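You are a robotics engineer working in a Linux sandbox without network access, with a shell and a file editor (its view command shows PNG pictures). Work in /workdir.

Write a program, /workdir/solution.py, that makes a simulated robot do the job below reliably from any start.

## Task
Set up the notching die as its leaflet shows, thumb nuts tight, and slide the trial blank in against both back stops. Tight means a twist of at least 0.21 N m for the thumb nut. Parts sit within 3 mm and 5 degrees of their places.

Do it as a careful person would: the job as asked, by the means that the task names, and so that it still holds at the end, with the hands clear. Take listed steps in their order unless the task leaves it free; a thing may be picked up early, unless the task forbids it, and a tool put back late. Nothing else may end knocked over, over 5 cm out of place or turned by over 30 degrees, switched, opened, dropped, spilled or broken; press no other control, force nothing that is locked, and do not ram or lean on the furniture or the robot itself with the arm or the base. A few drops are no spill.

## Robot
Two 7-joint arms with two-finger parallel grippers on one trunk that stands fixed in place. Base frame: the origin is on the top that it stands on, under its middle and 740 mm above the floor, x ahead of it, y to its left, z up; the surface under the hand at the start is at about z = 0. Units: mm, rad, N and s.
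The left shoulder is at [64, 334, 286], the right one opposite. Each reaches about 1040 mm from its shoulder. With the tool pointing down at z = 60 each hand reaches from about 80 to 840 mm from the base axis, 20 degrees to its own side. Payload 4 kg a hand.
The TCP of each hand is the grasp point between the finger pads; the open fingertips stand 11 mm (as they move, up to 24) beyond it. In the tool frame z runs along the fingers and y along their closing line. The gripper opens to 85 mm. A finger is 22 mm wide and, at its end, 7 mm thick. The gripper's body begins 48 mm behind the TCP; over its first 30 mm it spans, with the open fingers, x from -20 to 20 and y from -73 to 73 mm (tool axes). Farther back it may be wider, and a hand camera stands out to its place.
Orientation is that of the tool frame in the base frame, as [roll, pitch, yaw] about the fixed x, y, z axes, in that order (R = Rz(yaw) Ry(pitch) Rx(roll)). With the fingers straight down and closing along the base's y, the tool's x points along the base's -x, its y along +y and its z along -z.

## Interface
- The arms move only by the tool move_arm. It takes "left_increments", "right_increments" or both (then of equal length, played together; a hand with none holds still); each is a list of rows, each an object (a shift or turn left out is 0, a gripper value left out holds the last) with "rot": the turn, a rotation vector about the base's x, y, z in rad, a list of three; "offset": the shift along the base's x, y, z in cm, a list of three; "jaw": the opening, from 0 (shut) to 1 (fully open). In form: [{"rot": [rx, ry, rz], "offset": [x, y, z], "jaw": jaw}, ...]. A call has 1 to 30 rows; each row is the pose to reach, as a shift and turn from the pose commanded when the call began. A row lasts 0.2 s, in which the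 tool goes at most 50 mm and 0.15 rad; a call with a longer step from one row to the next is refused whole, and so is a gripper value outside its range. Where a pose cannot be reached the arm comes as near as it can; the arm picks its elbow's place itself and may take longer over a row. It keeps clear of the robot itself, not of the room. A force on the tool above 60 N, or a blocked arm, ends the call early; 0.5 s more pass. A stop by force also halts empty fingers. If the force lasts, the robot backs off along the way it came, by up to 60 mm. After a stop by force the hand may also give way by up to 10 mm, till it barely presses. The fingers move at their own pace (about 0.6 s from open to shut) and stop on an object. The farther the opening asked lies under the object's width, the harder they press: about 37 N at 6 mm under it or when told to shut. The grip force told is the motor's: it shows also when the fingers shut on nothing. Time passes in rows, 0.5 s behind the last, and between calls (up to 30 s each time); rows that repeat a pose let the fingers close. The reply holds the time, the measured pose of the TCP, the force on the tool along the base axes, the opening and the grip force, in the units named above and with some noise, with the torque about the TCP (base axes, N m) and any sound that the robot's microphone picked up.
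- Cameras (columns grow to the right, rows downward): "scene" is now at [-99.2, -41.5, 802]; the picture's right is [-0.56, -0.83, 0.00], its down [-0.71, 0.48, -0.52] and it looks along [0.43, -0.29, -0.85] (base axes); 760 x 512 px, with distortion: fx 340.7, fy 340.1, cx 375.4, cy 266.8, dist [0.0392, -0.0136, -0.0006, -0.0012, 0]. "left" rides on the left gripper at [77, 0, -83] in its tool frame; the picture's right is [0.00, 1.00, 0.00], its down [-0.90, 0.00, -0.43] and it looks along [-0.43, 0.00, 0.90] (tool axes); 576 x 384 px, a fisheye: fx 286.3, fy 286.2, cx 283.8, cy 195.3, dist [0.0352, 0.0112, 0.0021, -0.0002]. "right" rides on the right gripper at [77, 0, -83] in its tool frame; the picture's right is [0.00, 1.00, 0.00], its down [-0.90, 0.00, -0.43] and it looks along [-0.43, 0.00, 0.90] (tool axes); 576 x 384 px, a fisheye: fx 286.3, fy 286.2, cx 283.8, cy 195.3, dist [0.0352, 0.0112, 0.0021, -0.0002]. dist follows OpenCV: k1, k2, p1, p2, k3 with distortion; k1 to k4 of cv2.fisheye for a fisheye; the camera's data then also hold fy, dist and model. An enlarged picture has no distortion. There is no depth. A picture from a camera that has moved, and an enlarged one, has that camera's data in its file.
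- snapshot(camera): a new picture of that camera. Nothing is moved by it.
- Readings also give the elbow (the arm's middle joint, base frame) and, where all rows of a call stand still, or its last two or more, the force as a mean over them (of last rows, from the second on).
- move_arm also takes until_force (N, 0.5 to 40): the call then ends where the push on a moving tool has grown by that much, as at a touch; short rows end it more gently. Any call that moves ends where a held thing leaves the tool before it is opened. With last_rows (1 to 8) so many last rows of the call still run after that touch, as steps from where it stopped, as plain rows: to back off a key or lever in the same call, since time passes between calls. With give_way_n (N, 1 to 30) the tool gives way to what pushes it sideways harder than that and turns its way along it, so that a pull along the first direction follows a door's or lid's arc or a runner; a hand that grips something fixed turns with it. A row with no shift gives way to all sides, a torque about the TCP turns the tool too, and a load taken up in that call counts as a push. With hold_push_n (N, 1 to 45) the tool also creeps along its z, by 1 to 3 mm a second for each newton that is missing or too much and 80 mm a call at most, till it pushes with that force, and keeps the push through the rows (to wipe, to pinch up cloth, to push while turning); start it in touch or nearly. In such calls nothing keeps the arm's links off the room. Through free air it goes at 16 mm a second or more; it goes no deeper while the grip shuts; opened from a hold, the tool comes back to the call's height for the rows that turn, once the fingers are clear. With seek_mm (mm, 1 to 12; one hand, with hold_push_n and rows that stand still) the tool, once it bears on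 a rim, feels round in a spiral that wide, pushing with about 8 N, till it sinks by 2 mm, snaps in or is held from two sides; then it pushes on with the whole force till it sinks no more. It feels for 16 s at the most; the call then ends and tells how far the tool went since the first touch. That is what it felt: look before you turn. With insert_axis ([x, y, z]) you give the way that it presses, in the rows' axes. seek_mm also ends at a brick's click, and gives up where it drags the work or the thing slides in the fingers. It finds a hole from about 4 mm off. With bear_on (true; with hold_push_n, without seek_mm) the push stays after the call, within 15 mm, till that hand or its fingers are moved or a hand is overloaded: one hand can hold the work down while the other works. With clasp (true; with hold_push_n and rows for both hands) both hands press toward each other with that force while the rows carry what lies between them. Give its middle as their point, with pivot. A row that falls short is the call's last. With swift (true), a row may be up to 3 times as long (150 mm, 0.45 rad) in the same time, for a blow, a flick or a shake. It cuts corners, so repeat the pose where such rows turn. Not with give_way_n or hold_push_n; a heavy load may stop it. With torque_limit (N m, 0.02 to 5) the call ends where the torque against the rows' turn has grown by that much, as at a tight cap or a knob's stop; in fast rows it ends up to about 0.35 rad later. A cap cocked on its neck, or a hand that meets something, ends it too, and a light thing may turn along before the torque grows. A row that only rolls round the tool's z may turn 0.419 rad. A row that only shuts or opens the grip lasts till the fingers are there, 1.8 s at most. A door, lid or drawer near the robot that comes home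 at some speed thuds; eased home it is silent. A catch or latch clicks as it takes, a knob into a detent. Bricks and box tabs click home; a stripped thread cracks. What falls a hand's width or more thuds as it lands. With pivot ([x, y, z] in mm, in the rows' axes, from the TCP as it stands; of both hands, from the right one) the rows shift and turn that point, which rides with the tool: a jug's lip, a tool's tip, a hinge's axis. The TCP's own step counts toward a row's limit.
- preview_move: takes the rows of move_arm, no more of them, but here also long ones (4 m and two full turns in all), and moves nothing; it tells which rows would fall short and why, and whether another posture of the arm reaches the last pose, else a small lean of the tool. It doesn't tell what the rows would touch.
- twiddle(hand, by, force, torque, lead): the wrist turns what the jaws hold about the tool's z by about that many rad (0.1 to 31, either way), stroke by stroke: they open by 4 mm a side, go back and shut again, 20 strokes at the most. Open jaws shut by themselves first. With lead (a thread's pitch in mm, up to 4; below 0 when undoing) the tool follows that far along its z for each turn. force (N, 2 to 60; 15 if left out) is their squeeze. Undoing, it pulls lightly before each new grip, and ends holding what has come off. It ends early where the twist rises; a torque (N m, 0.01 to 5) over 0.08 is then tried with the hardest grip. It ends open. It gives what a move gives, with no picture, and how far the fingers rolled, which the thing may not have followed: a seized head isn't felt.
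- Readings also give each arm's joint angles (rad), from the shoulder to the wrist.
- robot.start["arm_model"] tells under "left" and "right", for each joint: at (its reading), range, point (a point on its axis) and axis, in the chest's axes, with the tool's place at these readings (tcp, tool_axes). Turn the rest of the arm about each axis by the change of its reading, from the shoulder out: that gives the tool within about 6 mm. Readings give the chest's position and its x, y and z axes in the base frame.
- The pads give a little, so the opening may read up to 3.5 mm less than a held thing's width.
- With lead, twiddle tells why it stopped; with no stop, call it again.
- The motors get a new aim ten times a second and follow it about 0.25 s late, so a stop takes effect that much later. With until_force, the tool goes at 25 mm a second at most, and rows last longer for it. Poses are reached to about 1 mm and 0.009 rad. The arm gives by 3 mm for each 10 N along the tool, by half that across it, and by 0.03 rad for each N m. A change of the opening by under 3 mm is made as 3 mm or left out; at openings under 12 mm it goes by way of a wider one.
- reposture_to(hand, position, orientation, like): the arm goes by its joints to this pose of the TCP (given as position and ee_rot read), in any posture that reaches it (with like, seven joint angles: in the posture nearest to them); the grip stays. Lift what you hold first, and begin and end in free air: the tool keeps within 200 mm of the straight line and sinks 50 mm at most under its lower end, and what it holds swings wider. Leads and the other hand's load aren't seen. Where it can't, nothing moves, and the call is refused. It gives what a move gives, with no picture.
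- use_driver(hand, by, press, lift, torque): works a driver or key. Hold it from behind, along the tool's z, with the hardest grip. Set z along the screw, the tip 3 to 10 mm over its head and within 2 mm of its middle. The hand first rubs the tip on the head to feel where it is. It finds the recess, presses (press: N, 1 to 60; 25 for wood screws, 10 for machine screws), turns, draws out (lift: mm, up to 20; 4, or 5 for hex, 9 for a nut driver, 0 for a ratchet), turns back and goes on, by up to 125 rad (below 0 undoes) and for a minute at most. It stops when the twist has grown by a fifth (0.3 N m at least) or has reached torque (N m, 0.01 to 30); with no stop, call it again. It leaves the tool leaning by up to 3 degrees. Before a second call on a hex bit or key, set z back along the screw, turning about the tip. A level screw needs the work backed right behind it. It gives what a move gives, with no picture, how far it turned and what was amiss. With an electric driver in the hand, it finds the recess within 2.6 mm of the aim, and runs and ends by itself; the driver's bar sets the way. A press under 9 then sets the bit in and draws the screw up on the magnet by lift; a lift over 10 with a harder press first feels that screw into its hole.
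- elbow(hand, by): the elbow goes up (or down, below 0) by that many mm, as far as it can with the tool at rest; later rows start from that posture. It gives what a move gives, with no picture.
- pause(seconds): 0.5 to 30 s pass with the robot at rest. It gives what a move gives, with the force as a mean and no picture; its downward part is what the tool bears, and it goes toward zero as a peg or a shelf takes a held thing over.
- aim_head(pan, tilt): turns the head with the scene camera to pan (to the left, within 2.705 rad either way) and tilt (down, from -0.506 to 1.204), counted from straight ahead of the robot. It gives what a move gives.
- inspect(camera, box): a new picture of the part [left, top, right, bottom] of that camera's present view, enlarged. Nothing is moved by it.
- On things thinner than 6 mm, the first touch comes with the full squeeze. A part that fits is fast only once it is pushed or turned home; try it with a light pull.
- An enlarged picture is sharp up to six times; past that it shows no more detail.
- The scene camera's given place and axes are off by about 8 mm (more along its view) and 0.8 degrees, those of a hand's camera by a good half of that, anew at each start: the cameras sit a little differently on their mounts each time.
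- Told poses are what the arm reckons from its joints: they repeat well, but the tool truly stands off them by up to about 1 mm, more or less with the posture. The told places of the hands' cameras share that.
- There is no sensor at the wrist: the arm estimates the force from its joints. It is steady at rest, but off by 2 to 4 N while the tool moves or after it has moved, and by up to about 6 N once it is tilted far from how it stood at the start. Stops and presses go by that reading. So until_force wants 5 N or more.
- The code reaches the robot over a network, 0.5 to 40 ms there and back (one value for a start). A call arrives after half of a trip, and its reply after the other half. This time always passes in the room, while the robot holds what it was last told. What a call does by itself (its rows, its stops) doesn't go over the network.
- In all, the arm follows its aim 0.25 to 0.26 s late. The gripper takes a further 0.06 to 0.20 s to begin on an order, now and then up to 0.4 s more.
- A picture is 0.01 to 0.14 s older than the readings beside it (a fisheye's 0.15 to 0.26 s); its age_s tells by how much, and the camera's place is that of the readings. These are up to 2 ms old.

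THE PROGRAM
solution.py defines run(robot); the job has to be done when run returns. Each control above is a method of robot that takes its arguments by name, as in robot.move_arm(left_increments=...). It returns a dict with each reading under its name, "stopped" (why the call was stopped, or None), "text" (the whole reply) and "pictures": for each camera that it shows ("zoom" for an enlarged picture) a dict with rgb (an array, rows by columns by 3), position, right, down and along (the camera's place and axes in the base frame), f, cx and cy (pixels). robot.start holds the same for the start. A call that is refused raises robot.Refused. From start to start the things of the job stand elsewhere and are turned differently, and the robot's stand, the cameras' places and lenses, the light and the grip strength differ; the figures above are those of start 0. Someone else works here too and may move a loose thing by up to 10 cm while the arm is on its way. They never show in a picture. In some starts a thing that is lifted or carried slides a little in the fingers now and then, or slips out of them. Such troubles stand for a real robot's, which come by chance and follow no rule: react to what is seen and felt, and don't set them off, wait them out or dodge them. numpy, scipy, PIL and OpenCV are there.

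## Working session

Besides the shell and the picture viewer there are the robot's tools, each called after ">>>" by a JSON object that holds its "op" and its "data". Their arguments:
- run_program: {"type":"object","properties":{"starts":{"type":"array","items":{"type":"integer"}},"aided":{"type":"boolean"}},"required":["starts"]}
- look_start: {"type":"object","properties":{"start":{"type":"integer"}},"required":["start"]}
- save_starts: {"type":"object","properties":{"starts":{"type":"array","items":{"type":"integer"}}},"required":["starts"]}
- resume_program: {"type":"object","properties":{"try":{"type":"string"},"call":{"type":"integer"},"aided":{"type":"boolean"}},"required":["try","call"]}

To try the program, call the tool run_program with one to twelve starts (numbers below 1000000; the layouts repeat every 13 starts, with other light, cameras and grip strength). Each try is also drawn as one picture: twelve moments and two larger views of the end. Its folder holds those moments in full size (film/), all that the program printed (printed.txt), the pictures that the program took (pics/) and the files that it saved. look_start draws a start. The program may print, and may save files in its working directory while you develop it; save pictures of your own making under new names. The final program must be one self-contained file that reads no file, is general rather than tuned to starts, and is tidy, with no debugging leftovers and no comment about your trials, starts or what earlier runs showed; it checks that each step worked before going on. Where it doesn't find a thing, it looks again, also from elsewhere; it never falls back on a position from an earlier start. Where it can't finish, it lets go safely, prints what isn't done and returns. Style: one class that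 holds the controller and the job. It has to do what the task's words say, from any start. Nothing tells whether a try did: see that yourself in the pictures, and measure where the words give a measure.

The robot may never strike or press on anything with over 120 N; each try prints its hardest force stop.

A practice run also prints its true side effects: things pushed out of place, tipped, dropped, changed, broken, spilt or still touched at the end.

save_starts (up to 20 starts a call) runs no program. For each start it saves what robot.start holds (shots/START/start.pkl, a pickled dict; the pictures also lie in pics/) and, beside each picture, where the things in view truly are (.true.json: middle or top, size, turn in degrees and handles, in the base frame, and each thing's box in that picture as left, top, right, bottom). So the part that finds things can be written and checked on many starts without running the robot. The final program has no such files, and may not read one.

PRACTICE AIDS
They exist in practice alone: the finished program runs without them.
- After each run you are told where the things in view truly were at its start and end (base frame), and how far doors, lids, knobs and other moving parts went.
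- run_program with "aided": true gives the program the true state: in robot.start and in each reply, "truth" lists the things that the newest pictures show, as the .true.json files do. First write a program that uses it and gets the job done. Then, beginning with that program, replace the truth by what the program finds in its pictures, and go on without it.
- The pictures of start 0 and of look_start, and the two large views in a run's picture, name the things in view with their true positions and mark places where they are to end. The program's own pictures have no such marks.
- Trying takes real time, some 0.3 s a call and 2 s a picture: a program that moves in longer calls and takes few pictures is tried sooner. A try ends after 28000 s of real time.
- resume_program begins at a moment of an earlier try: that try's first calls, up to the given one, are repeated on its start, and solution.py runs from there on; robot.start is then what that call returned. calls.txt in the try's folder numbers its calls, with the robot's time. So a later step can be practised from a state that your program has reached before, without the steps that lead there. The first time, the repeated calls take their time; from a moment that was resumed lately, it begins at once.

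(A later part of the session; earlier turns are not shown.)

```bash
cd /workdir; sed -n 270,421p dev/p4_blank.py; cat dev/p2b_det.py
```

```text
    def blank_in_die(self, view):
        """The blank's pose in the die's frame, if a picture shows it under the strippers."""
        die, screens = self.see_die(view), self.bodies()[3:]
        fits = [align([view], "blank", die @ shift(x) @ HOME, (6, 0.5, 0.4, 0, 0, 0.015), screens)
                for x in range(0, -81, -16)]
        pose, share = max(fits, key=lambda fit: fit[1])
        return inverse(die) @ pose if share > 0.65 else None

    def push_blank(self, pose):
        """Pushes the blank on with the shut fingers; tells whether it is felt and seen to be at both stops."""
        options, along, start = [], self.die[:3, 0], pose[0, 3] - 12
        for (cost, tool), hand in product(pushings(), self.mount):
            tools = [self.die @ shift(x, 0, z) @ tool for x, z in ((start, 60), (start, 0), (0, 0), (-10, 110))]
            way = self.way(hand, [(tool, 0, None) for tool in tools], self.surroundings(hand))
            options += [(cost + way.cost + (hand != self.active), hand, way.joints, tools)] if way else []
        if not options:
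            raise RuntimeError("no hand can get behind the blank")
        _, hand, joints, (_, behind, home, above) = min(options, key=lambda option: option[0])
        self.travel(hand, joints, 0)
        self.move(hand, shift(z=25) @ behind, step=25)
        if self.meets(hand, behind, 5, 7):
            raise RuntimeError("the fingers met something behind the blank")
        if not self.follow(hand, [shift(*-4 * along) @ home], step=3, rest=1, until_force=12):
            self.follow(hand, [shift(*4 * along) @ home], step=0.5, rest=1, until_force=7)
        short = difference(self.tool(hand), home)[:3] @ along
        self.follow(hand, [shift(*-10 * along) @ self.tool(hand)], step=3)
        self.move(hand, above, step=15, rest=2, opening=OPEN)
        pose = self.blank_in_die(self.look(hand, moved(self.die, HOME[:3, 3]), 160))
        return abs(short) < 3 and pose is not None and abs(pose[0, 3]) < 1.2 and abs(pose[1, 0]) < 0.012

    def insert_blank(self):
        """Takes the blank one stage on, from wherever it is; tells whether it is then at the stops."""
        if self.load:
            hand = self.load.hand
            way = self.load.jams < 2 and self.plan_feed(hand, self.load.grip, self.surroundings(hand))
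            if way:
                self.feed(way)
            else:
                self.hand_over()
            return False
        if self.fed:
            pose = self.blank_in_die(self.look_from_afar(moved(self.die, (-40, 0, PLATE_TOP)), 280, 190))
            if pose is not None:
                return self.push_blank(pose)
            self.fallen.add("blank")
        blank = self.see_blank()
        ledge = self.plan_pinch(blank)
        if ledge:
            self.pinch(blank, ledge)
            return False
        self.fallen.add("blank")
        if blank.pose[0, 3] > self.edge + 150:
            self.survey([(self.edge + 130, blank.pose[1, 3])], 420)
        self.drag(blank, self.plan_haul(blank))
        return False

    # ------------------------------------------------------------------ the job

    def fit_one(self, kind, seats):
        """Tries to put a part on one of the empty seats, which then leaves the list."""
        if self.load:
            self.set_aside(self.free_spots(self.load.thing))
            if kind in self.fallen:
                self.search(kind, self.die[:2, 3], len(self.loose(kind)) + 1)
        for index, seat in enumerate(seats):
            if kind in self.last_seen and np.linalg.norm(self.last_seen[kind] - seat[:2, 3]) < 20:
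                self.things.append(loose_thing(kind, seat, 1, 200))
                if self.seated(self.things[-1], seat):
                    del self.last_seen[kind], seats[index]
                    return True
        things = self.find(kind, len(seats))
        things = [thing for thing in things if on_die(thing.pose)] or things[:len(seats)]
        plans = filter(None, (self.plan_pick(thing, seats) for thing in things))
        plan = min(plans, key=lambda plan: plan.cost, default=None)
        if plan is None or plan.cost > AWKWARD and len(plan.thing.failed) > 2:
            self.bring_out(plan.thing if plan else things[0])
            return False
        if not self.pick(plan):
            return False
        seats.pop(self.put(seats))
        return True

    def recover(self):
        """After a mishap: notes whether the load is lost, and gets the hand up into free air."""
        hand, load, self.load = self.active, self.load, None
        self.command("pause", seconds=1)
        if load and self.holding(load):
            self.load = load
        elif load:
            load.thing.pose = self.tool(load.hand) @ inverse(load.grip)
            self.lose(load.thing)
        if hand and self.tool(hand)[2, 3] < 150:
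            self.follow(hand, [self.aloft(hand, self.tool(hand))], step=8, until_force=20)

    def persist(self, step, *arguments):
        """Repeats a step until it tells that it is done."""
        failures = 0
        for _ in range(ROUNDS):
            try:
                if step(*arguments):
                    return
            except self.mishaps as mishap:
                failures += 1
                with suppress(*self.mishaps):
                    self.recover()
                if failures == TRIES:
                    raise
                print(f"Trying again, since {mishap}.")
        raise RuntimeError("it did not work in many tries")

    def give_up(self):
        """Lowers what a hand holds until it rests on something, and lets go."""
        load = self.load
        if load:
            tool = self.tool(load.hand)
            self.follow(load.hand, [shift(z=10 - tool[2, 3]) @ tool], step=5, until_force=8)
            if load.thing.kind != "blank":
                return self.let_go(80)
            self.load = None
            self.set_jaws(load.hand, LEAVE_OPENING)
            outside = withdrawn(shift(z=5) @ self.tool(load.hand), load.grip)
            self.move(load.hand, outside, self.aloft(load.hand, outside), step=8)

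    def work(self):
        try:
            self.persist(self.find_die)
            self.survey(self.die[:2, 3] + PLACES, 460)
            for hand in set(HANDS) - set(self.mount):
                with suppress(*self.mishaps):
                    self.calibrate(hand, self.die)
            self.bar_leaflets()
            for kind, seats in STEPS.items():
                seats = [self.die @ seat for seat in seats]
                while seats:
                    self.persist(self.fit_one, kind, seats)
                self.undone.pop(0)
            for nut in [thing for thing in self.things if thing.kind == "nut" and not thing.loose]:
                self.persist(self.tighten, nut)
            self.undone.pop(0)
            self.persist(self.insert_blank)
            print("The die is set up and the blank is in.")
        except (*self.mishaps, LookupError) as reason:
            print(f"Stopped, since {reason}. Not done: {', '.join(self.undone)}.")
            with suppress(*self.mishaps):
                self.give_up()
        with suppress(*self.mishaps):
            for hand in HANDS:
                self.park(hand)


def run(robot):
    DieSetter(robot).work()


def silhouette(view, bodies, grow):
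    """The pixels that some bodies cover, and those within grow pixels of them."""
    mask = np.zeros(view.image.shape[:2], np.uint8)
    for body in bodies:
        depth = moved(inverse(view.eye), body.corners)[:, 2] - 10
        front, back = body.corners[depth > 0], body.corners[depth <= 0]
        if len(front):
            share = depth[depth > 0, None] / (depth[depth > 0, None] - depth[depth <= 0])
            cuts = front[:, None] + share[..., None] * (back - front[:, None])
            pixels = project(view, np.vstack([front, cuts.reshape(-1, 3)])).clip(-3e4, 3e4)
            cv2.fillConvexPoly(mask, cv2.convexHull(pixels.round().astype(np.int32)), 1)
    return cv2.dilate(mask, np.ones((2 * grow + 1,) * 2)) > 0


def overhead(view, layer, height):
    """A layer of a picture, laid on the bench map as if all it shows were at one height."""
    local = inverse(view.eye)[:3] @ [[0, CELL, GRID[0, 0, 0]], [CELL, 0, GRID[0, 0, 1]], [0, 0, height], [0, 0, 1]]
    lens = np.array([[view.f, 0, view.centre[0]], [0, view.f, view.centre[1]], [0, 0, 1]])
    plan = cv2.warpPerspective(layer.astype(np.float32), lens @ local, GRID.shape[1::-1],
                               flags=cv2.INTER_LINEAR | cv2.WARP_INVERSE_MAP)
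    rows, columns = np.ogrid[:plan.shape[0], :plan.shape[1]]
    return plan * (local[2, 0] * columns + local[2, 1] * rows + local[2, 2] > 0)


def colours(view, shown):
    """Which pixels show the green mat, and which something yellow, pale, dark, or dim with a warm sheen."""
    red, green, blue = cv2.split(cv2.GaussianBlur(view.image, (0, 0), 1.0))
    greenness, warmth, light = green - (red + blue) / 2, red - blue, (red + green + blue) / 3
    cool = shown & (warmth < np.percentile(warmth[shown], 15) + 0.25)
    lit = cool & (light > np.median(light[cool]) - 0.5)
    level = np.percentile(greenness[lit], 70)
    likely = lit & (abs(greenness - level) < 0.03)

    def above_mat(layer):
        weight, total = (cv2.blur(np.float32(likely * value), (121, 121)) for value in (1, layer))
        return layer - (total + 0.02 * np.median(layer[likely])) / (weight + 0.02)

    greenness, warmth, light = map(above_mat, (greenness, warmth, light))
    grey = ((greenness < -0.025) | (light > 0.35) | (light < -0.65)) & (warmth < 0.22)
    return {"mat": ~grey & (warmth < 0.1), "yellow": (warmth > 0.45) & (greenness > 0),
            "pale": grey & (light > -0.1), "dark": grey & (light < 0.2), "dim": (warmth > 0.2) & (light < -0.2)}


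def looks(colour, filled, least, height, turns, outlines, near, far):
    """How a thing shows from above.

    Its colour fills a share of its outlines, which lie at a height, and is absent from a band
    between near and far round them. A sighting has to match by at least a given amount.
    """
    return SimpleNamespace(colour=colour, filled=filled, least=least, height=height, turns=turns,
                           outlines=outlines, near=near, far=far)


def grounded(kind, spin):
    """The pose in which a part that is turned so rests on the bench, with its main body over the origin."""
    bodies = placed(SHAPES[kind].bodies, spin)
    return shift(*-bodies[-1].middle[:2], -min(body.corners[:, 2].min() for body in bodies)) @ spin


HALF_TURN = range(0, 180, 6)
VOXEL = 3.0
YAWS = np.arange(12) * np.pi / 6
ROUND = ("nut", "stop")
HOLDER_FLOOR, HOLDER_TOP, STAND_TOP = 5.0, 18.0, SHAPES["stand"].size[2]
TUMBLED = {kind: [grounded(kind, turn(Y, angle)) for angle in (np.pi / 2, np.pi)] for kind in ROUND}
TUMBLED["insert"] = [grounded("insert", turn(axis, np.pi / 2)) for axis in (X, Y, -Y)]
LOOKS = {
    "die": looks("yellow", 1, 0.7, SHOE_TOP, range(-60, 61, 6),
                 [rectangle(-83, 88, 74 * side, 141 * side) for side in (1, -1)], 8, 30),
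    "blank": looks("pale", 0.98, 0.86, 1, HALF_TURN, [rectangle(-58, 58, -90, 90)], 6, 20),
    "stripper": looks("yellow", 0.9, 0.7, 7, HALF_TURN, [rectangle(-66, 66, -21, 21)], 7, 16),
    "gauge": looks("pale", 0.7, 0.68, 8, HALF_TURN, [rectangle(-70, 70, -11, 11)], 5, 14),
    "insert": looks("dark", 0.7, 0.62, 14, range(0, 180, 10), [rectangle(-22, 22, -13, 13)], 5, 14),
    "nut": looks("dark", 0.7, 0.62, 15, [0], [circle(0, 0, 12)], 5, 14),
    "stop": looks("yellow", 0.62, 0.62, 20, [0], [circle(0, 0, 4.5)], 16, 22),
}


@lru_cache(maxsize=None)
def stencil(kind, degrees):
    """Weights that count a colour for a thing within its outline and against it just outside."""
    outlines, near, far = LOOKS[kind].outlines, LOOKS[kind].near, LOOKS[kind].far
    size = int(np.linalg.norm(np.vstack(outlines), axis=1).max() + far) // int(CELL) + 2
    inside = np.zeros((2 * size + 1,) * 2, np.uint8)
    for corners in outlines:
        spots = np.array(corners) @ turn(Z, np.radians(degrees))[:2, :2].T / CELL + size
        cv2.fillConvexPoly(inside, np.rint(spots[:, ::-1] * 16).astype(np.int32), 1, shift=4)
    around = (distance_to(inside > 0) > near) & (distance_to(inside > 0) <= far)
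    return ((inside / inside.sum() - around / around.sum()) / 2).astype(np.float32)


def patches(view, kind, layers, shown, least, raised=0):
    """Rough poses of patches that have a thing's colour and outline, the likeliest first."""
    turns = LOOKS[kind].turns
    plan = overhead(view, np.where(layers[LOOKS[kind].colour], 1, -1) * shown, LOOKS[kind].height + raised)
    if not (plan > 0).any():
        return []
    left, top, width, depth = cv2.boundingRect((plan > 0).astype(np.uint8))
    part = np.s_[max(top - 60, 0):top + depth + 60, max(left - 60, 0):left + width + 60]
    scores = np.array([cv2.filter2D(plan[part], -1, stencil(kind, degrees), borderType=cv2.BORDER_CONSTANT)
                       for degrees in turns])
    best, found = scores.max(0), []
    while best.max() > least and len(found) < 8:
        cell = np.unravel_index(best.argmax(), best.shape)
        yaw = np.radians(turns[scores[:, cell[0], cell[1]].argmax()])
        found.append(shift(*GRID[part][cell]) @ turn(Z, yaw))
        best[np.linalg.norm(GRID[part] - GRID[part][cell], axis=2) < max(20, SHAPES[kind].size.max() / 2)] = 0
    return found


def guesses(kind, rough, fallen):
    """The ways in which a thing may rest where a patch of its colour was seen."""
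    if kind == "blank":
        return [rough @ turn(Z, np.pi * (rough[0, 0] < 0))]
    ends = (0, np.pi) if kind in ("insert", "stripper") else (0,)
    poses = [rough @ turn(Z, yaw) for yaw in ends] + [rough @ shift(z=HOLDER_FLOOR)] * (kind == "stop")
    for rest in TUMBLED.get(kind, [])[:None if fallen else kind == "stop"]:
        poses += [rough @ turn(Z, yaw) @ rest for yaw in (YAWS[::2] if on_end(rest) else ends)]
    return poses


def lying(pose):
    return abs(pose[2, 2]) < 0.7


def on_end(pose):
    return abs(pose[2, 0]) > 0.7


def slack(kind, pose):
    """How far the turn of a thing may be from a guess at it."""
    return 0.3 if on_end(pose) else 4 / SHAPES[kind].size.max() * (kind not in ROUND)


def oddities(view, kind, painted):
    """A layer that is 1 where a picture has a part's colour, unless a known body explains it (0), and else -1."""
    shown, colour, alike = ~silhouette(view, view.screens, 4), LOOKS[kind].colour, False
    for body, paint in sorted(painted, key=lambda item: item[0].middle[2]):
        alike = np.where(silhouette(view, [body], 2 * (paint == colour)), paint == colour, alike)
    layers = colours(view, shown)
    shown[[0, -1]] = shown[:, [0, -1]] = False
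    return np.float32(np.where(layers[colour] | layers["dim"] & (colour == "dark"), ~alike, -1) * shown)


def fallen_poses(kind, points, votes, heights, count=6000):
    """Poses in which a part, lying anyhow on a map of heights, best fills the points in space that votes are for."""
    form, random, reach = SHAPES[kind], np.random.default_rng(0), SHAPES[kind].size.max() / 2
    cube = np.array([point for point in product((-1, -0.5, 0, 0.5, 1), (-1, 0, 1), (-1, 0, 1)) if any(point[1:])])
    probes = np.vstack([cube * form.size * (0.3 if kind in ROUND else 0.42), cube * (form.size / 2 + 4)])
    skin = np.vstack([(form.edges[::len(form.edges) // 40 + 1, :3] - form.middle) * (k, k, 1) for k in (1, 0.5)])
    likely = points[ndimage.uniform_filter(votes, 3) > 0.3]
    if not len(likely):
        return []
    rests = Rotation.from_matrix([rest[:3, :3] for rest in [np.eye(4)] + TUMBLED.get(kind, [])])
    spins = Rotation.from_rotvec(np.outer(random.uniform(-np.pi, np.pi, count), Z))
    spins, spots = spins * rests[random.integers(len(rests), size=count)], random.choice(likely, count)
    for scale in 0.72 ** np.arange(9):
        spins = Rotation.from_rotvec(random.normal(0, scale * min(0.4, 25 / reach), (count, 3))) * spins
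        spots, axes = random.normal(spots, scale * reach / 3), spins.as_matrix().transpose(0, 2, 1)
        under = spots[:, None] + skin @ axes
        spots[:, 2] += (heights[cells(under)].T - under[..., 2]).max(1)
        index = (spots[:, None] + probes @ axes - points[0, 0, 0]) / VOXEL
        inside, around = np.split(ndimage.map_coordinates(votes, index.T, order=1, mode="nearest"), 2)
        ranking = (around.clip(0) - inside).mean(0).argsort()
        families = np.c_[spots[ranking, :2] // max(15, reach / 3), abs(axes[ranking]).argmax(2)]
        best = np.resize(ranking[np.sort(np.unique(families, axis=0, return_index=True)[1])[:60]], count)
        spins, spots = spins[best], spots[best]
    either_end = np.eye(4), turn(X if kind in ROUND else Z, np.pi)
    return [shift(*spot) @ turn(spin) @ end @ shift(*-form.middle)
            for spot, spin in zip(spots[:14], spins.as_rotvec()) for end in either_end]


def refined(views, kind, pose, screens):
    """Fits a part's edges from a pose that is rough in every way; a fit that is mostly hidden counts less."""
    form = SHAPES[kind]
    spread = np.r_[5, 5, 5, 10 / np.hypot(form.size[[1, 2, 0]], form.size[[2, 0, 1]])]
    for scale in (1, 0.5):
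        pose, share = align(views, kind, pose, scale * spread, screens, pose @ shift(*form.middle))
    visible, whole = (sum(len(outline(view, kind, pose, hiding)) for view in views) for hiding in (screens, []))
    return pose, share * min(1, 2 * visible / (whole + 1))


def centre(kind, pose):
    return moved(pose, SHAPES[kind].middle)


def overlap(kind, pose, other_kind, other_pose):
    """Whether two sightings claim the same place on the bench."""
    def within(kind, pose, point):
        local = moved(inverse(pose), point) - SHAPES[kind].middle
        return (abs(local) < SHAPES[kind].size / 2 + (5, 5, 15)).all()

    return (within(kind, pose, centre(other_kind, other_pose))
            or within(other_kind, other_pose, centre(kind, pose)))


def likeness(view, kind, pose, layers, shown):
    """Shares of a thing's colour within its outline and just outside it, and of mat around it."""
    covered = silhouette(view, placed(SHAPES[kind].bodies, pose), 0)
    millimetre = view.f / apart(view.eye, pose)[0]
    outside = distance_to(covered) / (CELL * millimetre)
    colour = layers[LOOKS[kind].colour]
    zones = ((colour, covered), (colour, (outside > 2.5) & (outside < 6)), (layers["mat"], abs(outside - 14) < 4))
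    return [(layer & zone & shown).sum() / max((zone & shown).sum(), 0.4 * zone.sum(), 1) for layer, zone in zones]


def hollow(view, point):
    """Whether a bright yellow ring with a dull middle shows near a point, as on a brass nut."""
    across = np.dstack(np.meshgrid(*2 * [np.arange(-18, 19)]))
    patch = np.exp(sample(view.image, project(view, point + across @ view.eye[:3, :2].T)))
    warmth = patch[..., 0] - patch[..., 2]
    levels = np.linspace(np.median(warmth), warmth.max(), 11)[1:-1]
    pits = sum(ndimage.binary_fill_holes(warmth > level) & (warmth <= level) for level in levels)
    return pits[6:-6, 6:-6].sum() > 20


def sightings(view, layers, shown, screens, fallen):
    """The loose parts that a picture shows: kind, pose and how well each matches, up to 1."""
    found = []
    for kind, raised in [(kind, 0) for kind in STEPS] + [("blank", STAND_TOP)] + [("blank", 0)] * ("blank" in fallen):
        for rough in patches(view, kind, layers, shown, 0.55, raised):
            poses = guesses(kind, shift(z=raised) @ rough, kind in fallen)
            if likeness(view, kind, poses[0], layers, shown)[2] < 0.4:
                continue
            fits = [align([view], kind, pose, (3, 3, 0, 0, 0, slack(kind, pose)), screens) for pose in poses]
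            pose, share = max(fits, key=lambda fit: fit[1])
            within, beside, _ = likeness(view, kind, pose, layers, shown)
            match = share * min(1, within / LOOKS[kind].filled) * (1 - 1.5 * beside)
            if match > LOOKS[kind].least:
                found.append((kind, pose, match))
    kept = []
    for kind, pose, match in sorted(found, key=lambda sighting: -sighting[2]):
        if not any(overlap(kind, pose, *other[:2]) for other in kept):
            kept.append((kind, pose, match))
    return kept
```

```bash
cd /workdir/dev; cat x9.py; cat inj.sh; cat tr.sh; cat dbg.py | head -80; ./inj.sh 027_start1009 insert 60 | cut -c1-200
```

```text
# practice only: lets go of one part of each kind over the die, to exercise the recovery
DieSetter.tighten=lambda self,nut: True
DieSetter.insert_blank=lambda self: True
_put=DieSetter.put; DROPPED={}; RNG=[]
NAMES={'insert':'die insert','stop':'back stop','gauge':'side gauge','stripper':'stripper','nut':'thumb nut'}
def put(self,seats):
    load=self.load; kind,hand=load.thing.kind,load.hand
    if not RNG: RNG.append(np.random.default_rng(int(self.robot.start['pictures']['scene']['rgb'].sum())))
    r=RNG[0]
    if kind not in DROPPED and (len(seats)==1 or r.random()<1/len(seats)):
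        plan=self.plan_put(hand,kind,load.grip,load.width,seats,self.surroundings(hand))
        if plan:
            DROPPED[kind]=1; self.travel(hand,plan.joints); t=self.tool(hand)
            off=r.normal(0,18,2)+0.3*r.random()*(self.die[:2,3]-t[:2,3]); tip=r.normal(0,0.15); tip=tip if t[2,2]<-.95 else 0
            g=shift(*off,12)@t@turn(Y,tip)@turn(Z,r.normal(0,.12))
            trace('>> INJECT',kind,off.round(),round(tip,2)); self.follow(hand,[g],step=15,rest=1); self.set_jaws(hand,min(load.width+25,OPEN))
    return _put(self,seats)
DieSetter.put=put
_find=DieSetter.find
def find(self,kind,wanted=1):
    try: return _find(self,kind,wanted)
    finally:
        if kind in DROPPED:
            T=self.readings.get('truth') or []; T=T['things'] if isinstance(T,dict) else T
            trace('   TRUTH',[(t['centre'],t['yaw'],t['tilt']) for t in T if NAMES[kind] in t['name'] and 'centre' in t and np.linalg.norm(np.subtract(t['centre'][:2],self.die[:2,3]))<260])
DieSetter.find=find
#!/bin/bash
# inj.sh RUN KIND [lines]: steps after an injected drop
awk -v k="INJECT $2" 'index($0,k){on=1} on{print} on&&/<< seated \(True/{c++; if(c>='${4:-1}')exit}' /workdir/runs/$1*/trace.txt | grep -E "^(>>|<<|   TRUTH)" | grep -vE "^>> (find|recover|put|seated|seek|set_aside)|<< pick True" | uniq | head -${3:-24} | cut -c1-170
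#!/bin/bash
# tr.sh run pattern lines : compact trace after a pattern
grep -m1 -A${3:-60} -- "$2" /workdir/runs/$1*/trace.txt | sed -e 's/ q=\[[^]]*\]//' -e 's/reposture_to/rp/; s/move_arm/mv/; s/; the commanded pose is now the measured one//' | grep -v "inspect$" | cut -c1-${4:-150}
import pickle, time, traceback
LOG=[]
class Tap:
    def __init__(s,robot): s._r=robot; s.start=robot.start; s.Refused=robot.Refused; s.n=0
    def __getattr__(s,name):
        def call(**kw):
            s.n+=1
            try: r=getattr(s._r,name)(**kw)
            except s.Refused as e:
                trace('REFUSED',name,e); raise
            h=kw.get('hand') or ('left' if 'left_increments' in kw else 'right')
            if name in('move_arm','reposture_to','twiddle'):
                trace(f"#{s.n} t={r['clock']} {name} {h[0]} n={len(kw.get(h+'_increments',[]))} p={r[h+'_position']} F={r[h+'_contact_force']} o={r[h+'_opening']} q={np.round(r[h+'_joint angles'],2).tolist()}",r['stopped'] or '',r.get('sound',''),r.get('heard',''))
            else: trace(f"#{s.n} {name}")
            return r
        return call
TR=open('trace.txt','w')
def trace(*a): print(*a,file=TR,flush=True)
def say(*a): print(*a); trace(*a)
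def fmt(p): return f"{np.round(p[:3,3],1).tolist()} yaw {np.degrees(heading(p[:3,0])):.1f} tilt {np.degrees(np.arccos(min(1,p[2,2]))):.1f}"
_pic=DieSetter.picture
def picture(self,camera,box):
    v=_pic(self,camera,box); v.id=len(LOG); z=dict(self.readings['pictures']['zoom']); z['rgb']=cv2.imencode('.png',z['rgb'],[cv2.IMWRITE_PNG_COMPRESSION,1])[1]
    LOG.append(dict(pic=z,camera=camera,mount=self.mount.get(camera,np.eye(4)),screens=v.screens,tool=self.tool(camera) if camera in HANDS else None,die=self.die,call=self.robot.n,truth=self.readings.get('truth'),
        things=[(t.kind,t.pose.copy()) for t in self.things],load=self.load and (self.load.thing.kind,self.load.grip.copy())))
    trace('  view',v.id,camera,'eye',v.eye[:3,3].round())
    return v
DieSetter.picture=picture
_align=align
def align(views,kind,pose,spread,screens=(),frame=None):
    p,s=_align(views,kind,pose,spread,screens,frame)
    for v in views: LOG[v.id].setdefault('fits',[]).append(dict(kind=kind,start=pose,pose=p,share=s,spread=spread,frame=frame,views=[w.id for w in views],screens=list(screens)))
    return p,s
def finish(): pickle.dump(LOG,open('views.pkl','wb'))
import os
def wrap_method(name,show):
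    f=getattr(DieSetter,name)
    def g(self,*a,**k):
        trace('>>',name,*[x.kind+' '+fmt(x.pose) if hasattr(x,'kind') else (x.thing.kind+' '+fmt(x.thing.pose)+f' {x.hand} cost {x.cost:.2f} tilt {np.degrees(np.arccos(-(x.thing.pose@x.grip)[2,2].clip(-1,1))):.0f}' if hasattr(x,'thing') else x if isinstance(x,str) else '' ) for x in a])
        try: r=f(self,*a,**k)
        except RuntimeError as e: trace('<< FAIL',name,e); raise
        if show: trace('<<',name,show(self,a,r))
        return r
    setattr(DieSetter,name,g)
def gf(p): return f"tip {np.round(moved(p,(0,0,24.3))).tolist()} dir {np.degrees(heading(p[:3,2])):.0f} roll {p[2,1]:.0f}"
for n,sh in dict(seek=lambda s,a,r:[fmt(t.pose)+f' m{t.match:.2f}' for t in s.loose(a[0]) if t.doubt==200],see_held_blank=lambda s,a,r:(fmt(r),gf(s.load.grip)),pick=lambda s,a,r:r,put=None,drag=None,bring_out=None,set_aside=None,recover=None,pinch=None,hand_over=None,feed=None,push_blank=lambda s,a,r:r,
    calibrate=lambda s,a,r:r and (fmt(s.die),np.round(difference(np.eye(4),s.mount[a[0]])*[1,1,1,1e3,1e3,1e3],1).tolist()),
    measure_grip=lambda s,a,r:(r is not None and fmt(inverse(s.die)@r),gf(s.load.grip)),plan_haul=lambda s,a,r:(r.hand,np.round(r.path[-1]).tolist(),len(r.path)),
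    seated=lambda s,a,r:(bool(r),fmt(inverse(s.die)@a[0].pose)),tighten=lambda s,a,r:fmt(inverse(s.die)@a[0].pose),
    find=lambda s,a,r:[(np.round(t.pose[:3,3]).tolist(),round(float(t.match),2)) for t in r],
    blank_in_die=lambda s,a,r:r is not None and fmt(r),see_blank=lambda s,a,r:fmt(r.pose),
    plan_pinch=lambda s,a,r:r and (r.hand,gf(r.grip),round(float(r.cost),2)),plan_handing=lambda s,a,r:(gf(r.grip),round(float(r.cost),2))).items(): wrap_method(n,sh)
def save_state(d,name):
    pickle.dump(({k:v for k,v in vars(d).items() if k not in('robot','readings','mishaps')},d.robot.start),open(name+'.pkl','wb')); trace('STATE',name,'after call',d.robot.n)
def load_state(robot,path,drop=('blank',)):
    st,start=pickle.load(open(path,'rb')); t=Tap(robot); now=dict(robot.start); t.start=start; d=DieSetter(t); vars(d).update(st); d.readings.update(now); return d
_persist=DieSetter.persist
def persist(self,step,*a):
    name=getattr(step,'__name__','')
    if name=='insert_blank' or (name=='fit_one' and len(a[1])==len(STEPS[a[0]])): save_state(self,'state_'+(a[0] if a else 'blank'))
    return _persist(self,step,*a)
DieSetter.persist=persist
def run(robot):
    d=DieSetter(Tap(robot))
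    try: d.work()
    except Exception: say(traceback.format_exc())
    finish()
>> INJECT insert [-9. 27.] 0.05
<< seek ['[357.6, 76.2, 56.7] yaw -30.7 tilt 30.3 m0.98']
<< find [([358.0, 76.0, 57.0], 0.98)]
   TRUTH [([274.0, 265.0, 57.0], 90.0, 0), ([357.0, 74.0, 64.0], -31.0, 30), ([274.0, 75.0, 57.0], -90.0, 0), ([388.0, 265.0, 57.0], 91.0, 0)]
>> bring_out insert [357.6, 76.2, 56.7] yaw -30.7 tilt 30.3
<< FAIL bring_out the insert cannot be reached
<< seek ['[357.9, 76.7, 57.1] yaw -30.9 tilt 30.1 m0.98']
<< find [([358.0, 77.0, 57.0], 0.98)]
   TRUTH [([274.0, 265.0, 57.0], 90.0, 0), ([357.0, 74.0, 64.0], -31.0, 30), ([274.0, 75.0, 57.0], -90.0, 0), ([388.0, 265.0, 57.0], 91.0, 0)]
>> bring_out insert [357.9, 76.7, 57.1] yaw -30.9 tilt 30.1
<< FAIL bring_out the insert cannot be reached
<< seek ['[357.8, 76.2, 56.6] yaw -31.1 tilt 29.5 m0.93']
<< find [([358.0, 76.0, 57.0], 0.93)]
   TRUTH [([274.0, 265.0, 57.0], 90.0, 0), ([357.0, 74.0, 64.0], -31.0, 30), ([274.0, 75.0, 57.0], -90.0, 0), ([388.0, 265.0, 57.0], 91.0, 0)]
>> bring_out insert [357.8, 76.2, 56.6] yaw -31.1 tilt 29.5
<< FAIL bring_out the insert cannot be reached
<< seek ['[354.3, 70.4, 69.0] yaw -31.0 tilt 149.5 m0.98']
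<< find [([354.0, 70.0, 69.0], 0.98)]
   TRUTH [([274.0, 265.0, 57.0], 90.0, 0), ([357.0, 74.0, 64.0], -31.0, 30), ([274.0, 75.0, 57.0], -90.0, 0), ([388.0, 265.0, 57.0], 91.0, 0)]
>> bring_out insert [354.3, 70.4, 69.0] yaw -31.0 tilt 149.5
<< FAIL bring_out the insert cannot be reached
<< seek ['[354.3, 70.0, 68.7] yaw -30.9 tilt 150.1 m0.98']
<< find [([354.0, 70.0, 69.0], 0.98)]
   TRUTH [([274.0, 265.0, 57.0], 90.0, 0), ([357.0, 74.0, 64.0], -31.0, 30), ([274.0, 75.0, 57.0], -90.0, 0), ([388.0, 265.0, 57.0], 91.0, 0)]
>> bring_out insert [354.3, 70.0, 68.7] yaw -30.9 tilt 150.1
<< FAIL bring_out the insert cannot be reached
<< find [([429.0, 530.0, 15.0], 0.62)]
   TRUTH [([274.0, 265.0, 57.0], 90.0, 0), ([357.0, 74.0, 64.0], -31.0, 30), ([274.0, 75.0, 57.0], -90.0, 0), ([388.0, 265.0, 57.0], 91.0, 0)]
>> bring_out insert [428.6, 530.0, 15.0] yaw 105.8 tilt 90.0
<< find [([429.0, 530.0, 15.0], 0.62)]
   TRUTH [([274.0, 265.0, 57.0], 90.0, 0), ([357.0, 74.0, 64.0], -31.0, 30), ([274.0, 75.0, 57.0], -90.0, 0), ([388.0, 265.0, 57.0], 91.0, 0)]
>> bring_out insert [428.6, 530.0, 15.0] yaw 105.8 tilt 90.0
>> drag insert [428.6, 530.0, 15.0] yaw 105.8 tilt 90.0 
<< find [([429.0, 530.0, 15.0], 0.62)]
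   TRUTH [([274.0, 265.0, 57.0], 90.0, 0), ([357.0, 74.0, 64.0], -31.0, 30), ([274.0, 75.0, 57.0], -90.0, 0), ([388.0, 265.0, 57.0], 91.0, 0)]
>> bring_out insert [428.6, 530.0, 15.0] yaw 105.8 tilt 90.0
<< find [([429.0, 530.0, 15.0], 0.62)]
   TRUTH [([274.0, 265.0, 57.0], 90.0, 0), ([357.0, 74.0, 64.0], -31.0, 30), ([274.0, 75.0, 57.0], -90.0, 0), ([388.0, 265.0, 57.0], 91.0, 0)]
>> bring_out insert [428.6, 530.0, 15.0] yaw 105.8 tilt 90.0
>> drag insert [428.6, 530.0, 15.0] yaw 105.8 tilt 90.0 
<< find [([429.0, 530.0, 15.0], 0.62)]
   TRUTH [([274.0, 265.0, 57.0], 90.0, 0), ([357.0, 74.0, 64.0], -31.0, 30), ([274.0, 75.0, 57.0], -90.0, 0), ([388.0, 265.0, 57.0], 91.0, 0)]
>> bring_out insert [428.6, 530.0, 15.0] yaw 105.8 tilt 90.0
<< find [([429.0, 530.0, 15.0], 0.62)]
   TRUTH [([274.0, 265.0, 57.0], 90.0, 0), ([357.0, 74.0, 64.0], -31.0, 30), ([274.0, 75.0, 57.0], -90.0, 0), ([388.0, 265.0, 57.0], 91.0, 0)]
>> bring_out insert [428.6, 530.0, 15.0] yaw 105.8 tilt 90.0
>> drag insert [428.6, 530.0, 15.0] yaw 105.8 tilt 90.0 
<< find [([429.0, 530.0, 15.0], 0.62)]
   TRUTH [([274.0, 265.0, 57.0], 90.0, 0), ([357.0, 74.0, 64.0], -31.0, 30), ([274.0, 75.0, 57.0], -90.0, 0), ([388.0, 265.0, 57.0], 91.0, 0)]
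>> bring_out insert [428.6, 530.0, 15.0] yaw 105.8 tilt 90.0
<< find [([429.0, 530.0, 15.0], 0.62)]
   TRUTH [([274.0, 265.0, 57.0], 90.0, 0), ([357.0, 74.0, 64.0], -31.0, 30), ([274.0, 75.0, 57.0], -90.0, 0), ([388.0, 265.0, 57.0], 91.0, 0)]
>> bring_out insert [428.6, 530.0, 15.0] yaw 105.8 tilt 90.0
>> drag insert [428.6, 530.0, 15.0] yaw 105.8 tilt 90.0 
<< find [([429.0, 530.0, 15.0], 0.62)]
   TRUTH [([274.0, 265.0, 57.0], 90.0, 0), ([357.0, 74.0, 64.0], -31.0, 30), ([274.0, 75.0, 57.0], -90.0, 0), ([388.0, 265.0, 57.0], 91.0, 0)]
>> bring_out insert [428.6, 530.0, 15.0] yaw 105.8 tilt 90.0
<< find [([429.0, 530.0, 15.0], 0.62)]
   TRUTH [([274.0, 265.0, 57.0], 90.0, 0), ([357.0, 74.0, 64.0], -31.0, 30), ([274.0, 75.0, 57.0], -90.0, 0), ([388.0, 265.0, 57.0], 91.0, 0)]
>> bring_out insert [428.6, 530.0, 15.0] yaw 105.8 tilt 90.0
```

```bash
cd /workdir/dev; cat p2c_job.py | sed -n 1,130p; sed -n '/^SHAPES/,/^}/p' p1_geo.py; cat st.py vw.py sh.py
```

```text
# ---------------------------------------------------------------------------- the leaflet's steps

GAUGE_TOP = PLATE_TOP + SHAPES["gauge"].size[2]
STRIPPER_TOP = GAUGE_TOP + SHAPES["stripper"].size[2]
THREAD = 7.5
STEPS = {
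    "insert": [shift(x, side * (PIN_Y - 11.5), SHOE_TOP) @ turn(Z, side * np.pi / 2)
               for x in (PIN_X, -PIN_X) for side in (1, -1)],
    "stop": [shift(STOP_X, side * STOP_Y, PLATE_TOP - SHANK) for side in (1, -1)],
    "gauge": [shift(0, side * PIN_Y, PLATE_TOP) for side in (1, -1)],
    "stripper": [turn(Z, yaw) @ shift(0, PIN_Y - 10, GAUGE_TOP) for yaw in (0, np.pi)],
    "nut": [shift(0, side * PIN_Y, STRIPPER_TOP + THREAD) for side in (1, -1)],
}
ALIKE = {"insert": [0], "stripper": [0], "gauge": [0, np.pi], "nut": YAWS, "stop": YAWS}
FREE_ABOVE = {"insert": PIN_TOP, "stop": PLATE_TOP, "gauge": STUD_TOP, "stripper": STUD_TOP, "nut": STUD_TOP}
TILTS = np.radians([0, 15, -15, 28, -28, 40, -40, 50, -50])
TIP_GAP = 1.6


def footing(kind, pose):
    """A frame in the middle of a thing's main body: z is square to the side that it rests on, x lies along it."""
    axes, middle = pose[:3, :3].T, SHAPES[kind].bodies[-1].middle
    up = abs(axes[:, 2]).argmax()
    x, z = axes[int(up == 0)], axes[up] * np.sign(axes[up, 2])
    if kind in ROUND and lying(pose):
        x, z, middle = axes[2], Z - axes[2] * axes[2, 2], SHAPES[kind].middle
    frame = shift(*moved(pose, middle))
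    frame[:3, :3] = np.transpose([x, np.cross(z, x), z]) / (1, np.linalg.norm(z), np.linalg.norm(z))
    return frame


def holds(kind, pose, size):
    """Where the fingers may close on a thing: a cost, a turn and a shift in its footing, and the width."""
    if kind in ROUND and lying(pose):
        head = 10 if kind == "stop" else 2.5
        return ([(0, angle, head * np.cos(angle), size[1]) for angle in (0, np.pi)]
                + [(1, side * np.pi / 2, 0, SHAPES[kind].size[2]) for side in (1, -1)])
    if kind in ROUND:
        aside = product(np.r_[YAWS, YAWS + np.pi / 12], (6, -6) if pose[2, 2] > 0 else ())
        return [(0, angle, 0, size[1]) for angle in YAWS] + [(0.9, angle, x, size[1]) for angle, x in aside]
    offsets = (0, 10, -10) if kind == "insert" else (0, 14, -14, 28, -28, 42, -42)
    lengthwise = [(1, side * np.pi / 2, 0, size[0]) for side in (1, -1) if size[0] < 60]
    return [(abs(x) / 20, angle, x, size[1]) for x in offsets for angle in (0, np.pi)] + lengthwise


def grasps(kind, pose, tilts=TILTS):
    """Ways to pinch a resting thing: a cost, the tool's pose in the thing's frame, and the width.

    A tumbled thing is taken slantwise, with the pads short of the side that it is to rest on next.
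    """
    frame, found = footing(kind, pose), []
    corners = [body.corners for body in placed(SHAPES[kind].bodies, inverse(frame) @ pose)]
    whole, size = np.vstack(corners), np.ptp(corners[-1], axis=0)
    low = max(whole[:, 2].min() + TIP_GAP, -size[2] / 2 - 1, -15)
    if kind == "stop" and pose[2, 2] > 0.7:
        low = max(-size[2] / 2, HOLDER_TOP + 0.4 - frame[2, 3]) + TIP_GAP
    tumbled = pose[2, 2] < (-0.7 if kind == "stop" else 0.7)
    for (cost, angle, x, width), tilt in product(holds(kind, pose, size), tilts):
        facing = turn(Y, tilt) @ DOWN
        pad = moved(facing, list(product(np.linspace(-11, 11, 23), [0], fingertip(width) - np.arange(38))))
        height, ahead = low - pad[:, 2].min(), -np.sign(tilt)
        x -= pad[pad[:, 2] + height < size[2] / 2, 0].mean()
        if tumbled and abs(tilt) > 0.6:
            reach = (ahead * whole @ turn(Z, angle)[:3, 0]).max()
            x = ahead * (reach - TIP_GAP - (ahead * pad[:, 0]).max())
        grip = inverse(pose) @ frame @ turn(Z, angle) @ shift(x, 0, height) @ facing
        found.append((cost + 2 * tilt ** 2, grip, width))
    return sorted(found, key=lambda grasp: grasp[0])


def cargo(kind, grip):
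    """Points of a held thing in the tool's frame."""
    return moved(inverse(grip), SHAPES[kind].edges[::2, :3])


def seating(kind, seat, grip, width):
    """The tool pose that brings a held thing onto a seat, or as near as the fingertips allow."""
    tips = moved(seat @ grip, [(x, 0, fingertip(width)) for x in (-11, 11)])[:, 2].min()
    ground = seat[2, 3] + SHANK * (kind == "stop") if on_die(seat) else 0
    return shift(z=max(0, ground + 1 - tips)) @ seat @ grip


def on_die(seat):
    return seat[2, 3] > SHOE_TOP - 5


def placings(kind, grip, width, seats):
    """The number and pose of each seat on which a held thing can be set from above, and the tool's pose there."""
    for (index, seat), yaw in product(enumerate(seats), ALIKE[kind]):
        seat = seat @ turn(Z, yaw)
        if seat[2] @ grip[:, 2] < -0.5:
            tool = seating(kind, seat, grip, width)
            if tool[2, 3] - seat[2] @ grip[:, 3] < (7 if kind == "stop" and on_die(seat) else 1.5):
                yield index, seat, tool


def misplaced(kind, pose, seat):
    """How far a thing is from a seat, in mm and rad, leaving out turns that change nothing."""
    length, angle = apart(pose, seat)
    return length, np.arccos(min(1, pose[:3, 2] @ seat[:3, 2])) if kind in ROUND else angle


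def pressings(kind, pose):
    """Ways to set the fingertips on top of a resting thing: a cost, the tool's pose and its opening."""
    size, body, found = SHAPES[kind].size, placed(SHAPES[kind].bodies, pose)[-1], []
    roof, long, frame = body.planes[body.planes[:, 2] > 0.1], size[0] > 60, turn(Z, heading(pose[:3, 0]))
    spots = product((0, 0.15, -0.15, 0.3, -0.3), (0, 0.25, -0.25)) if kind not in ROUND else [(0, 0)]
    for (x, y), yaw, tilt in product(spots, YAWS, TILTS[[0, 3, 4, 7, 8]] * 0.9):
        spot = (body.middle + moved(frame, size * (x, y, 0)))[:2]
        top = (-(roof[:, :2] @ spot + roof[:, 3]) / roof[:, 2]).min()
        opening = 30 * int(long and abs(np.sin(yaw)) > 0.99)
        tip = shift(-11 * np.sign(tilt), 0, -fingertip(opening))
        tool = shift(*spot, top) @ frame @ turn(Z, yaw) @ turn(Y, tilt) @ DOWN @ tip
        found.append((3 * abs(x) + 2 * abs(y) + abs(tilt) + 0.6 * (long and not opening), tool, opening))
    return sorted(found, key=lambda pressing: pressing[0])


# ---------------------------------------------------------------------------- the blank

STAND = shift(15, 0, -STAND_TOP)
HOME = shift(z=PLATE_TOP)
LEAVE_OPENING, HANDING_OPENING = 26, 44
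HANDING_COST = 4.0
BRINK = 22
PAD = np.array(list(product((-11, -5, 0, 5, 11), [0], fingertip(1) - np.arange(0, 38, 3))))


def level(x, y, z, yaw, roll):
SHAPES = {
    "die": die_shape(),
    "insert": slab(bevelled(24, 15, 1, 1), 14, [rim(11.5, 0, 4.75, z, 20) for z in (0.2, 13.8)]
                   + [loop(rectangle(-9.3, 2.5, -4.4, 4.4), z, 1.5) for z in (0.2, 13.8)], 2),
    "gauge": slab(bevelled(74, 13, 9, 5), 8, [rim(-PIN_X, 0, 4.7, 7.8), rim(0, 0, 5.1, 7.8),
                                              rim(PIN_X, 0, 4.7, 7.8)]),
    "stripper": slab(bevelled(68, 23, 3, 3), 10, [rim(-PIN_X, 10, 4.6, 9.8, 24), rim(0, 10, 4.8, 9.8, 24),
                                                  rim(PIN_X, 10, 4.6, 9.8, 24)]),
    "nut": shape([prism(circle(0, 0, 9.7), 0, 5), prism(circle(0, 0, 13.6, 24), 5, 15)],
                 [rim(0, 0, 13.6, 15, 48), rim(0, 0, 13.6, 5, 48), rim(0, 0, 9.4, 0.2, 32),
                  rim(0, 0, 4.35, 15, 24), rim(0, 0, 4.35, 0, 24)],
                 [(0, 0, 13.9, 6, 14), (0, 0, 9.7, 1, 4)]),
    "stop": shape([prism(circle(0, 0, 4), 0, SHANK), prism(circle(0, 0, 7), SHANK, 29)],
                  [rim(0, 0, 6.6, 28.2, 32), rim(0, 0, 6.6, SHANK + 0.3, 24), rim(0, 0, 3.6, 0.3, 16)],
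                  [(0, 0, 4, 1.5, SHANK - 0.5), (0, 0, 7, SHANK + 1.5, 27.5)]),
    "blank": shape([prism(rectangle(-60, 60, -92.5, 92.5), 0, 1)],
                   [loop(rectangle(-60, 60, -92.5, 92.5), 0.7, 4)]),
    "stand": shape([prism(rectangle(-40, 40, -70, 70), 0, 40)],
                   [loop(rectangle(-40, 40, -70, 70), 40, 4)]),
}
SHAPES["fingers"] = fingers_shape()


@lru_cache(maxsize=None)
def gripper(opening):
    """The gripper in the tool frame: its bodies, points on their faces, and both pads."""
    def bar(start, end, thickness, width):
        along = np.subtract(end, start)
        frame = shift(0, *start) @ turn(X, -np.arctan2(*along))
        return frame, (-width, width), (-thickness, thickness), (-4, np.linalg.norm(along) + 4), 8

    pad, tip = opening / 2, fingertip(opening)
    swing = 0.699 - np.arcsin((pad - 5.7) / 57.5)
    knuckle = np.array([30.6 + 31.7 * np.cos(swing - 0.12), -83.5 + 31.7 * np.sin(swing - 0.12)])
    inner, outer = np.array([pad + 7.5, tip - 44]), np.array([pad + 24.5, tip - 51])
    boxes = []
    for side in (1, -1):
        mirror = np.array([side, 1])
        boxes += [(np.eye(4), (-11, 11), (side * pad, side * (pad + 7)), (tip - 38, tip), 5.5),
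                  (np.eye(4), (-9, 9), (side * (pad + 7), side * (pad + 13)), (tip - 44, tip - 6), 6),
                  bar(inner * mirror, outer * mirror, 7, 13.5),
                  bar(outer * mirror, knuckle * mirror, 7, 14),
                  bar(inner * mirror, np.array([13.2, -77.5]) * mirror, 6, 19.5)]
    boxes += [(np.eye(4), (-20, 20), (-24, 24), (-70, -48), 12),
              (np.eye(4), (-22, 22), (-44, 44), (-100, -68), 15),
              (np.eye(4), (-56, -30), (-19, 19), (-124, -88), 13),
              (np.eye(4), (64, 99), (-14, 14), (-118, -80), 12),
              (np.eye(4), (38, 80), (-46, 46), (-182, -140), 15)]
    bodies, points = [], []
    for frame, *spans, step in boxes:
        ticks = [np.linspace(a, b, int(np.ceil(abs(b - a) / step)) + 1) for a, b in spans]
        grid = np.array(list(product(*ticks)))
        on_face = np.any([np.isin(grid[:, k], spans[k]) for k in range(3)], axis=0)
        points.append(moved(frame, grid[on_face]))
        bodies.append(solid(moved(frame, list(product(*spans)))))
    return SimpleNamespace(bodies=bodies[:-2], points=np.vstack(points))


def segment_distance(points, start, end):
    start, along = np.asarray(start, float), np.subtract(end, start)
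    share = np.clip((points - start) @ along / (along @ along), 0, 1)
    return np.linalg.norm(points - start - np.outer(share, along), axis=1)
from vw import *
from types import SimpleNamespace as R
def state(run,name):
    st,start=pickle.load(open(glob.glob(f'/workdir/runs/{run}*/state_{name}.pkl')[0],'rb'))
    r=R(); r.start=start; r.Refused=KeyError; d=DieSetter(r); vars(d).update(st); return d
def mapimg(d,y0=None):
    im=np.zeros(GRID.shape[:2]+(3,),np.uint8); im[d.mat]=(60,120,60); im[d.barriers[1][0]==0]=(90,60,160); im[d.barriers[2][0]<=-10]=(160,160,220); im[d.stuff]=(255,80,0)
    im[footprint(d.bodies(),0)]=(230,230,0)
    for h in HANDS: cv2.circle(im,tuple(int(k) for k in cells(d.shoulder[h])[::-1]),24,(255,255,255),1)
    c=cells(d.die[:3,3])[1]; return np.ascontiguousarray(im[:,max(0,c-340):c+400][::-1,::-1])
import sys,pickle,time,glob; sys.path.insert(0,'/workdir/dev')
from sol import *
def load(run):
    L=pickle.load(open(glob.glob(f'/workdir/runs/{run}*/views.pkl')[0],'rb')); out=[]
    for i,e in enumerate(L):
        e['pic']['rgb']=cv2.imdecode(e['pic']['rgb'],1); v=make_view(e['pic'],e['mount']); v.screens=e['screens']; v.e=e; v.rgb=e['pic']['rgb']; v.id=i; out.append(v)
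    return out
def bright(v): return (255*(v.rgb/255.)**.7).astype(np.uint8).copy()
def draw(im,v,kind,pose,screens=(),col=(255,0,255)):
    for u in project(v,moved(pose,outline(v,kind,pose,list(screens))[:,:3])): cv2.circle(im,(int(round(u[0]*8)),int(round(u[1]*8))),7,col,-1,cv2.LINE_AA,3)
    return im
def sheet(ims,cols,size=400,name='/workdir/dev/m.png'):
    ims=[cv2.resize(i,(size,size),interpolation=cv2.INTER_AREA) for i in ims]
    while len(ims)%cols: ims.append(ims[0]*0)
    cv2.imwrite(name,np.vstack([np.hstack(ims[k:k+cols]) for k in range(0,len(ims),cols)])[...,::-1])
def label(im,t,y=22): cv2.putText(im,t,(5,y),0,0.7,(0,255,255),2); return im
def fmt(p): return f"{np.round(p[:3,3],1).tolist()} yaw {np.degrees(heading(p[:3,0])):.1f} tilt {np.degrees(np.arccos(min(1,p[2,2]))):.1f}"
from vw import *
# sh.py run:i,j,k run:... [cols]
ims=[]
for a in sys.argv[1:]:
    if ':' not in a: continue
    r,ids=a.split(':'); V=load(r)
    for i in map(int,ids.split(',')):
        v=V[i]; im=bright(v); fits=v.e.get('fits',[])
        fits=[f for f in fits if f['kind']!='die' and not (f['spread'][2]==0 and f['spread'][0]==3)][-4:] if '-f' in sys.argv else []
        for k,f in enumerate(fits[-1:]): draw(im,v,f['kind'],f['pose'],f['screens'])
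        label(im,f"{r[-3:]} {v.id} "+' '.join(f"{f['share']:.2f}" for f in fits)); ims.append(im)
cols=min(len(ims),3); sheet(ims,cols,size=430)
```

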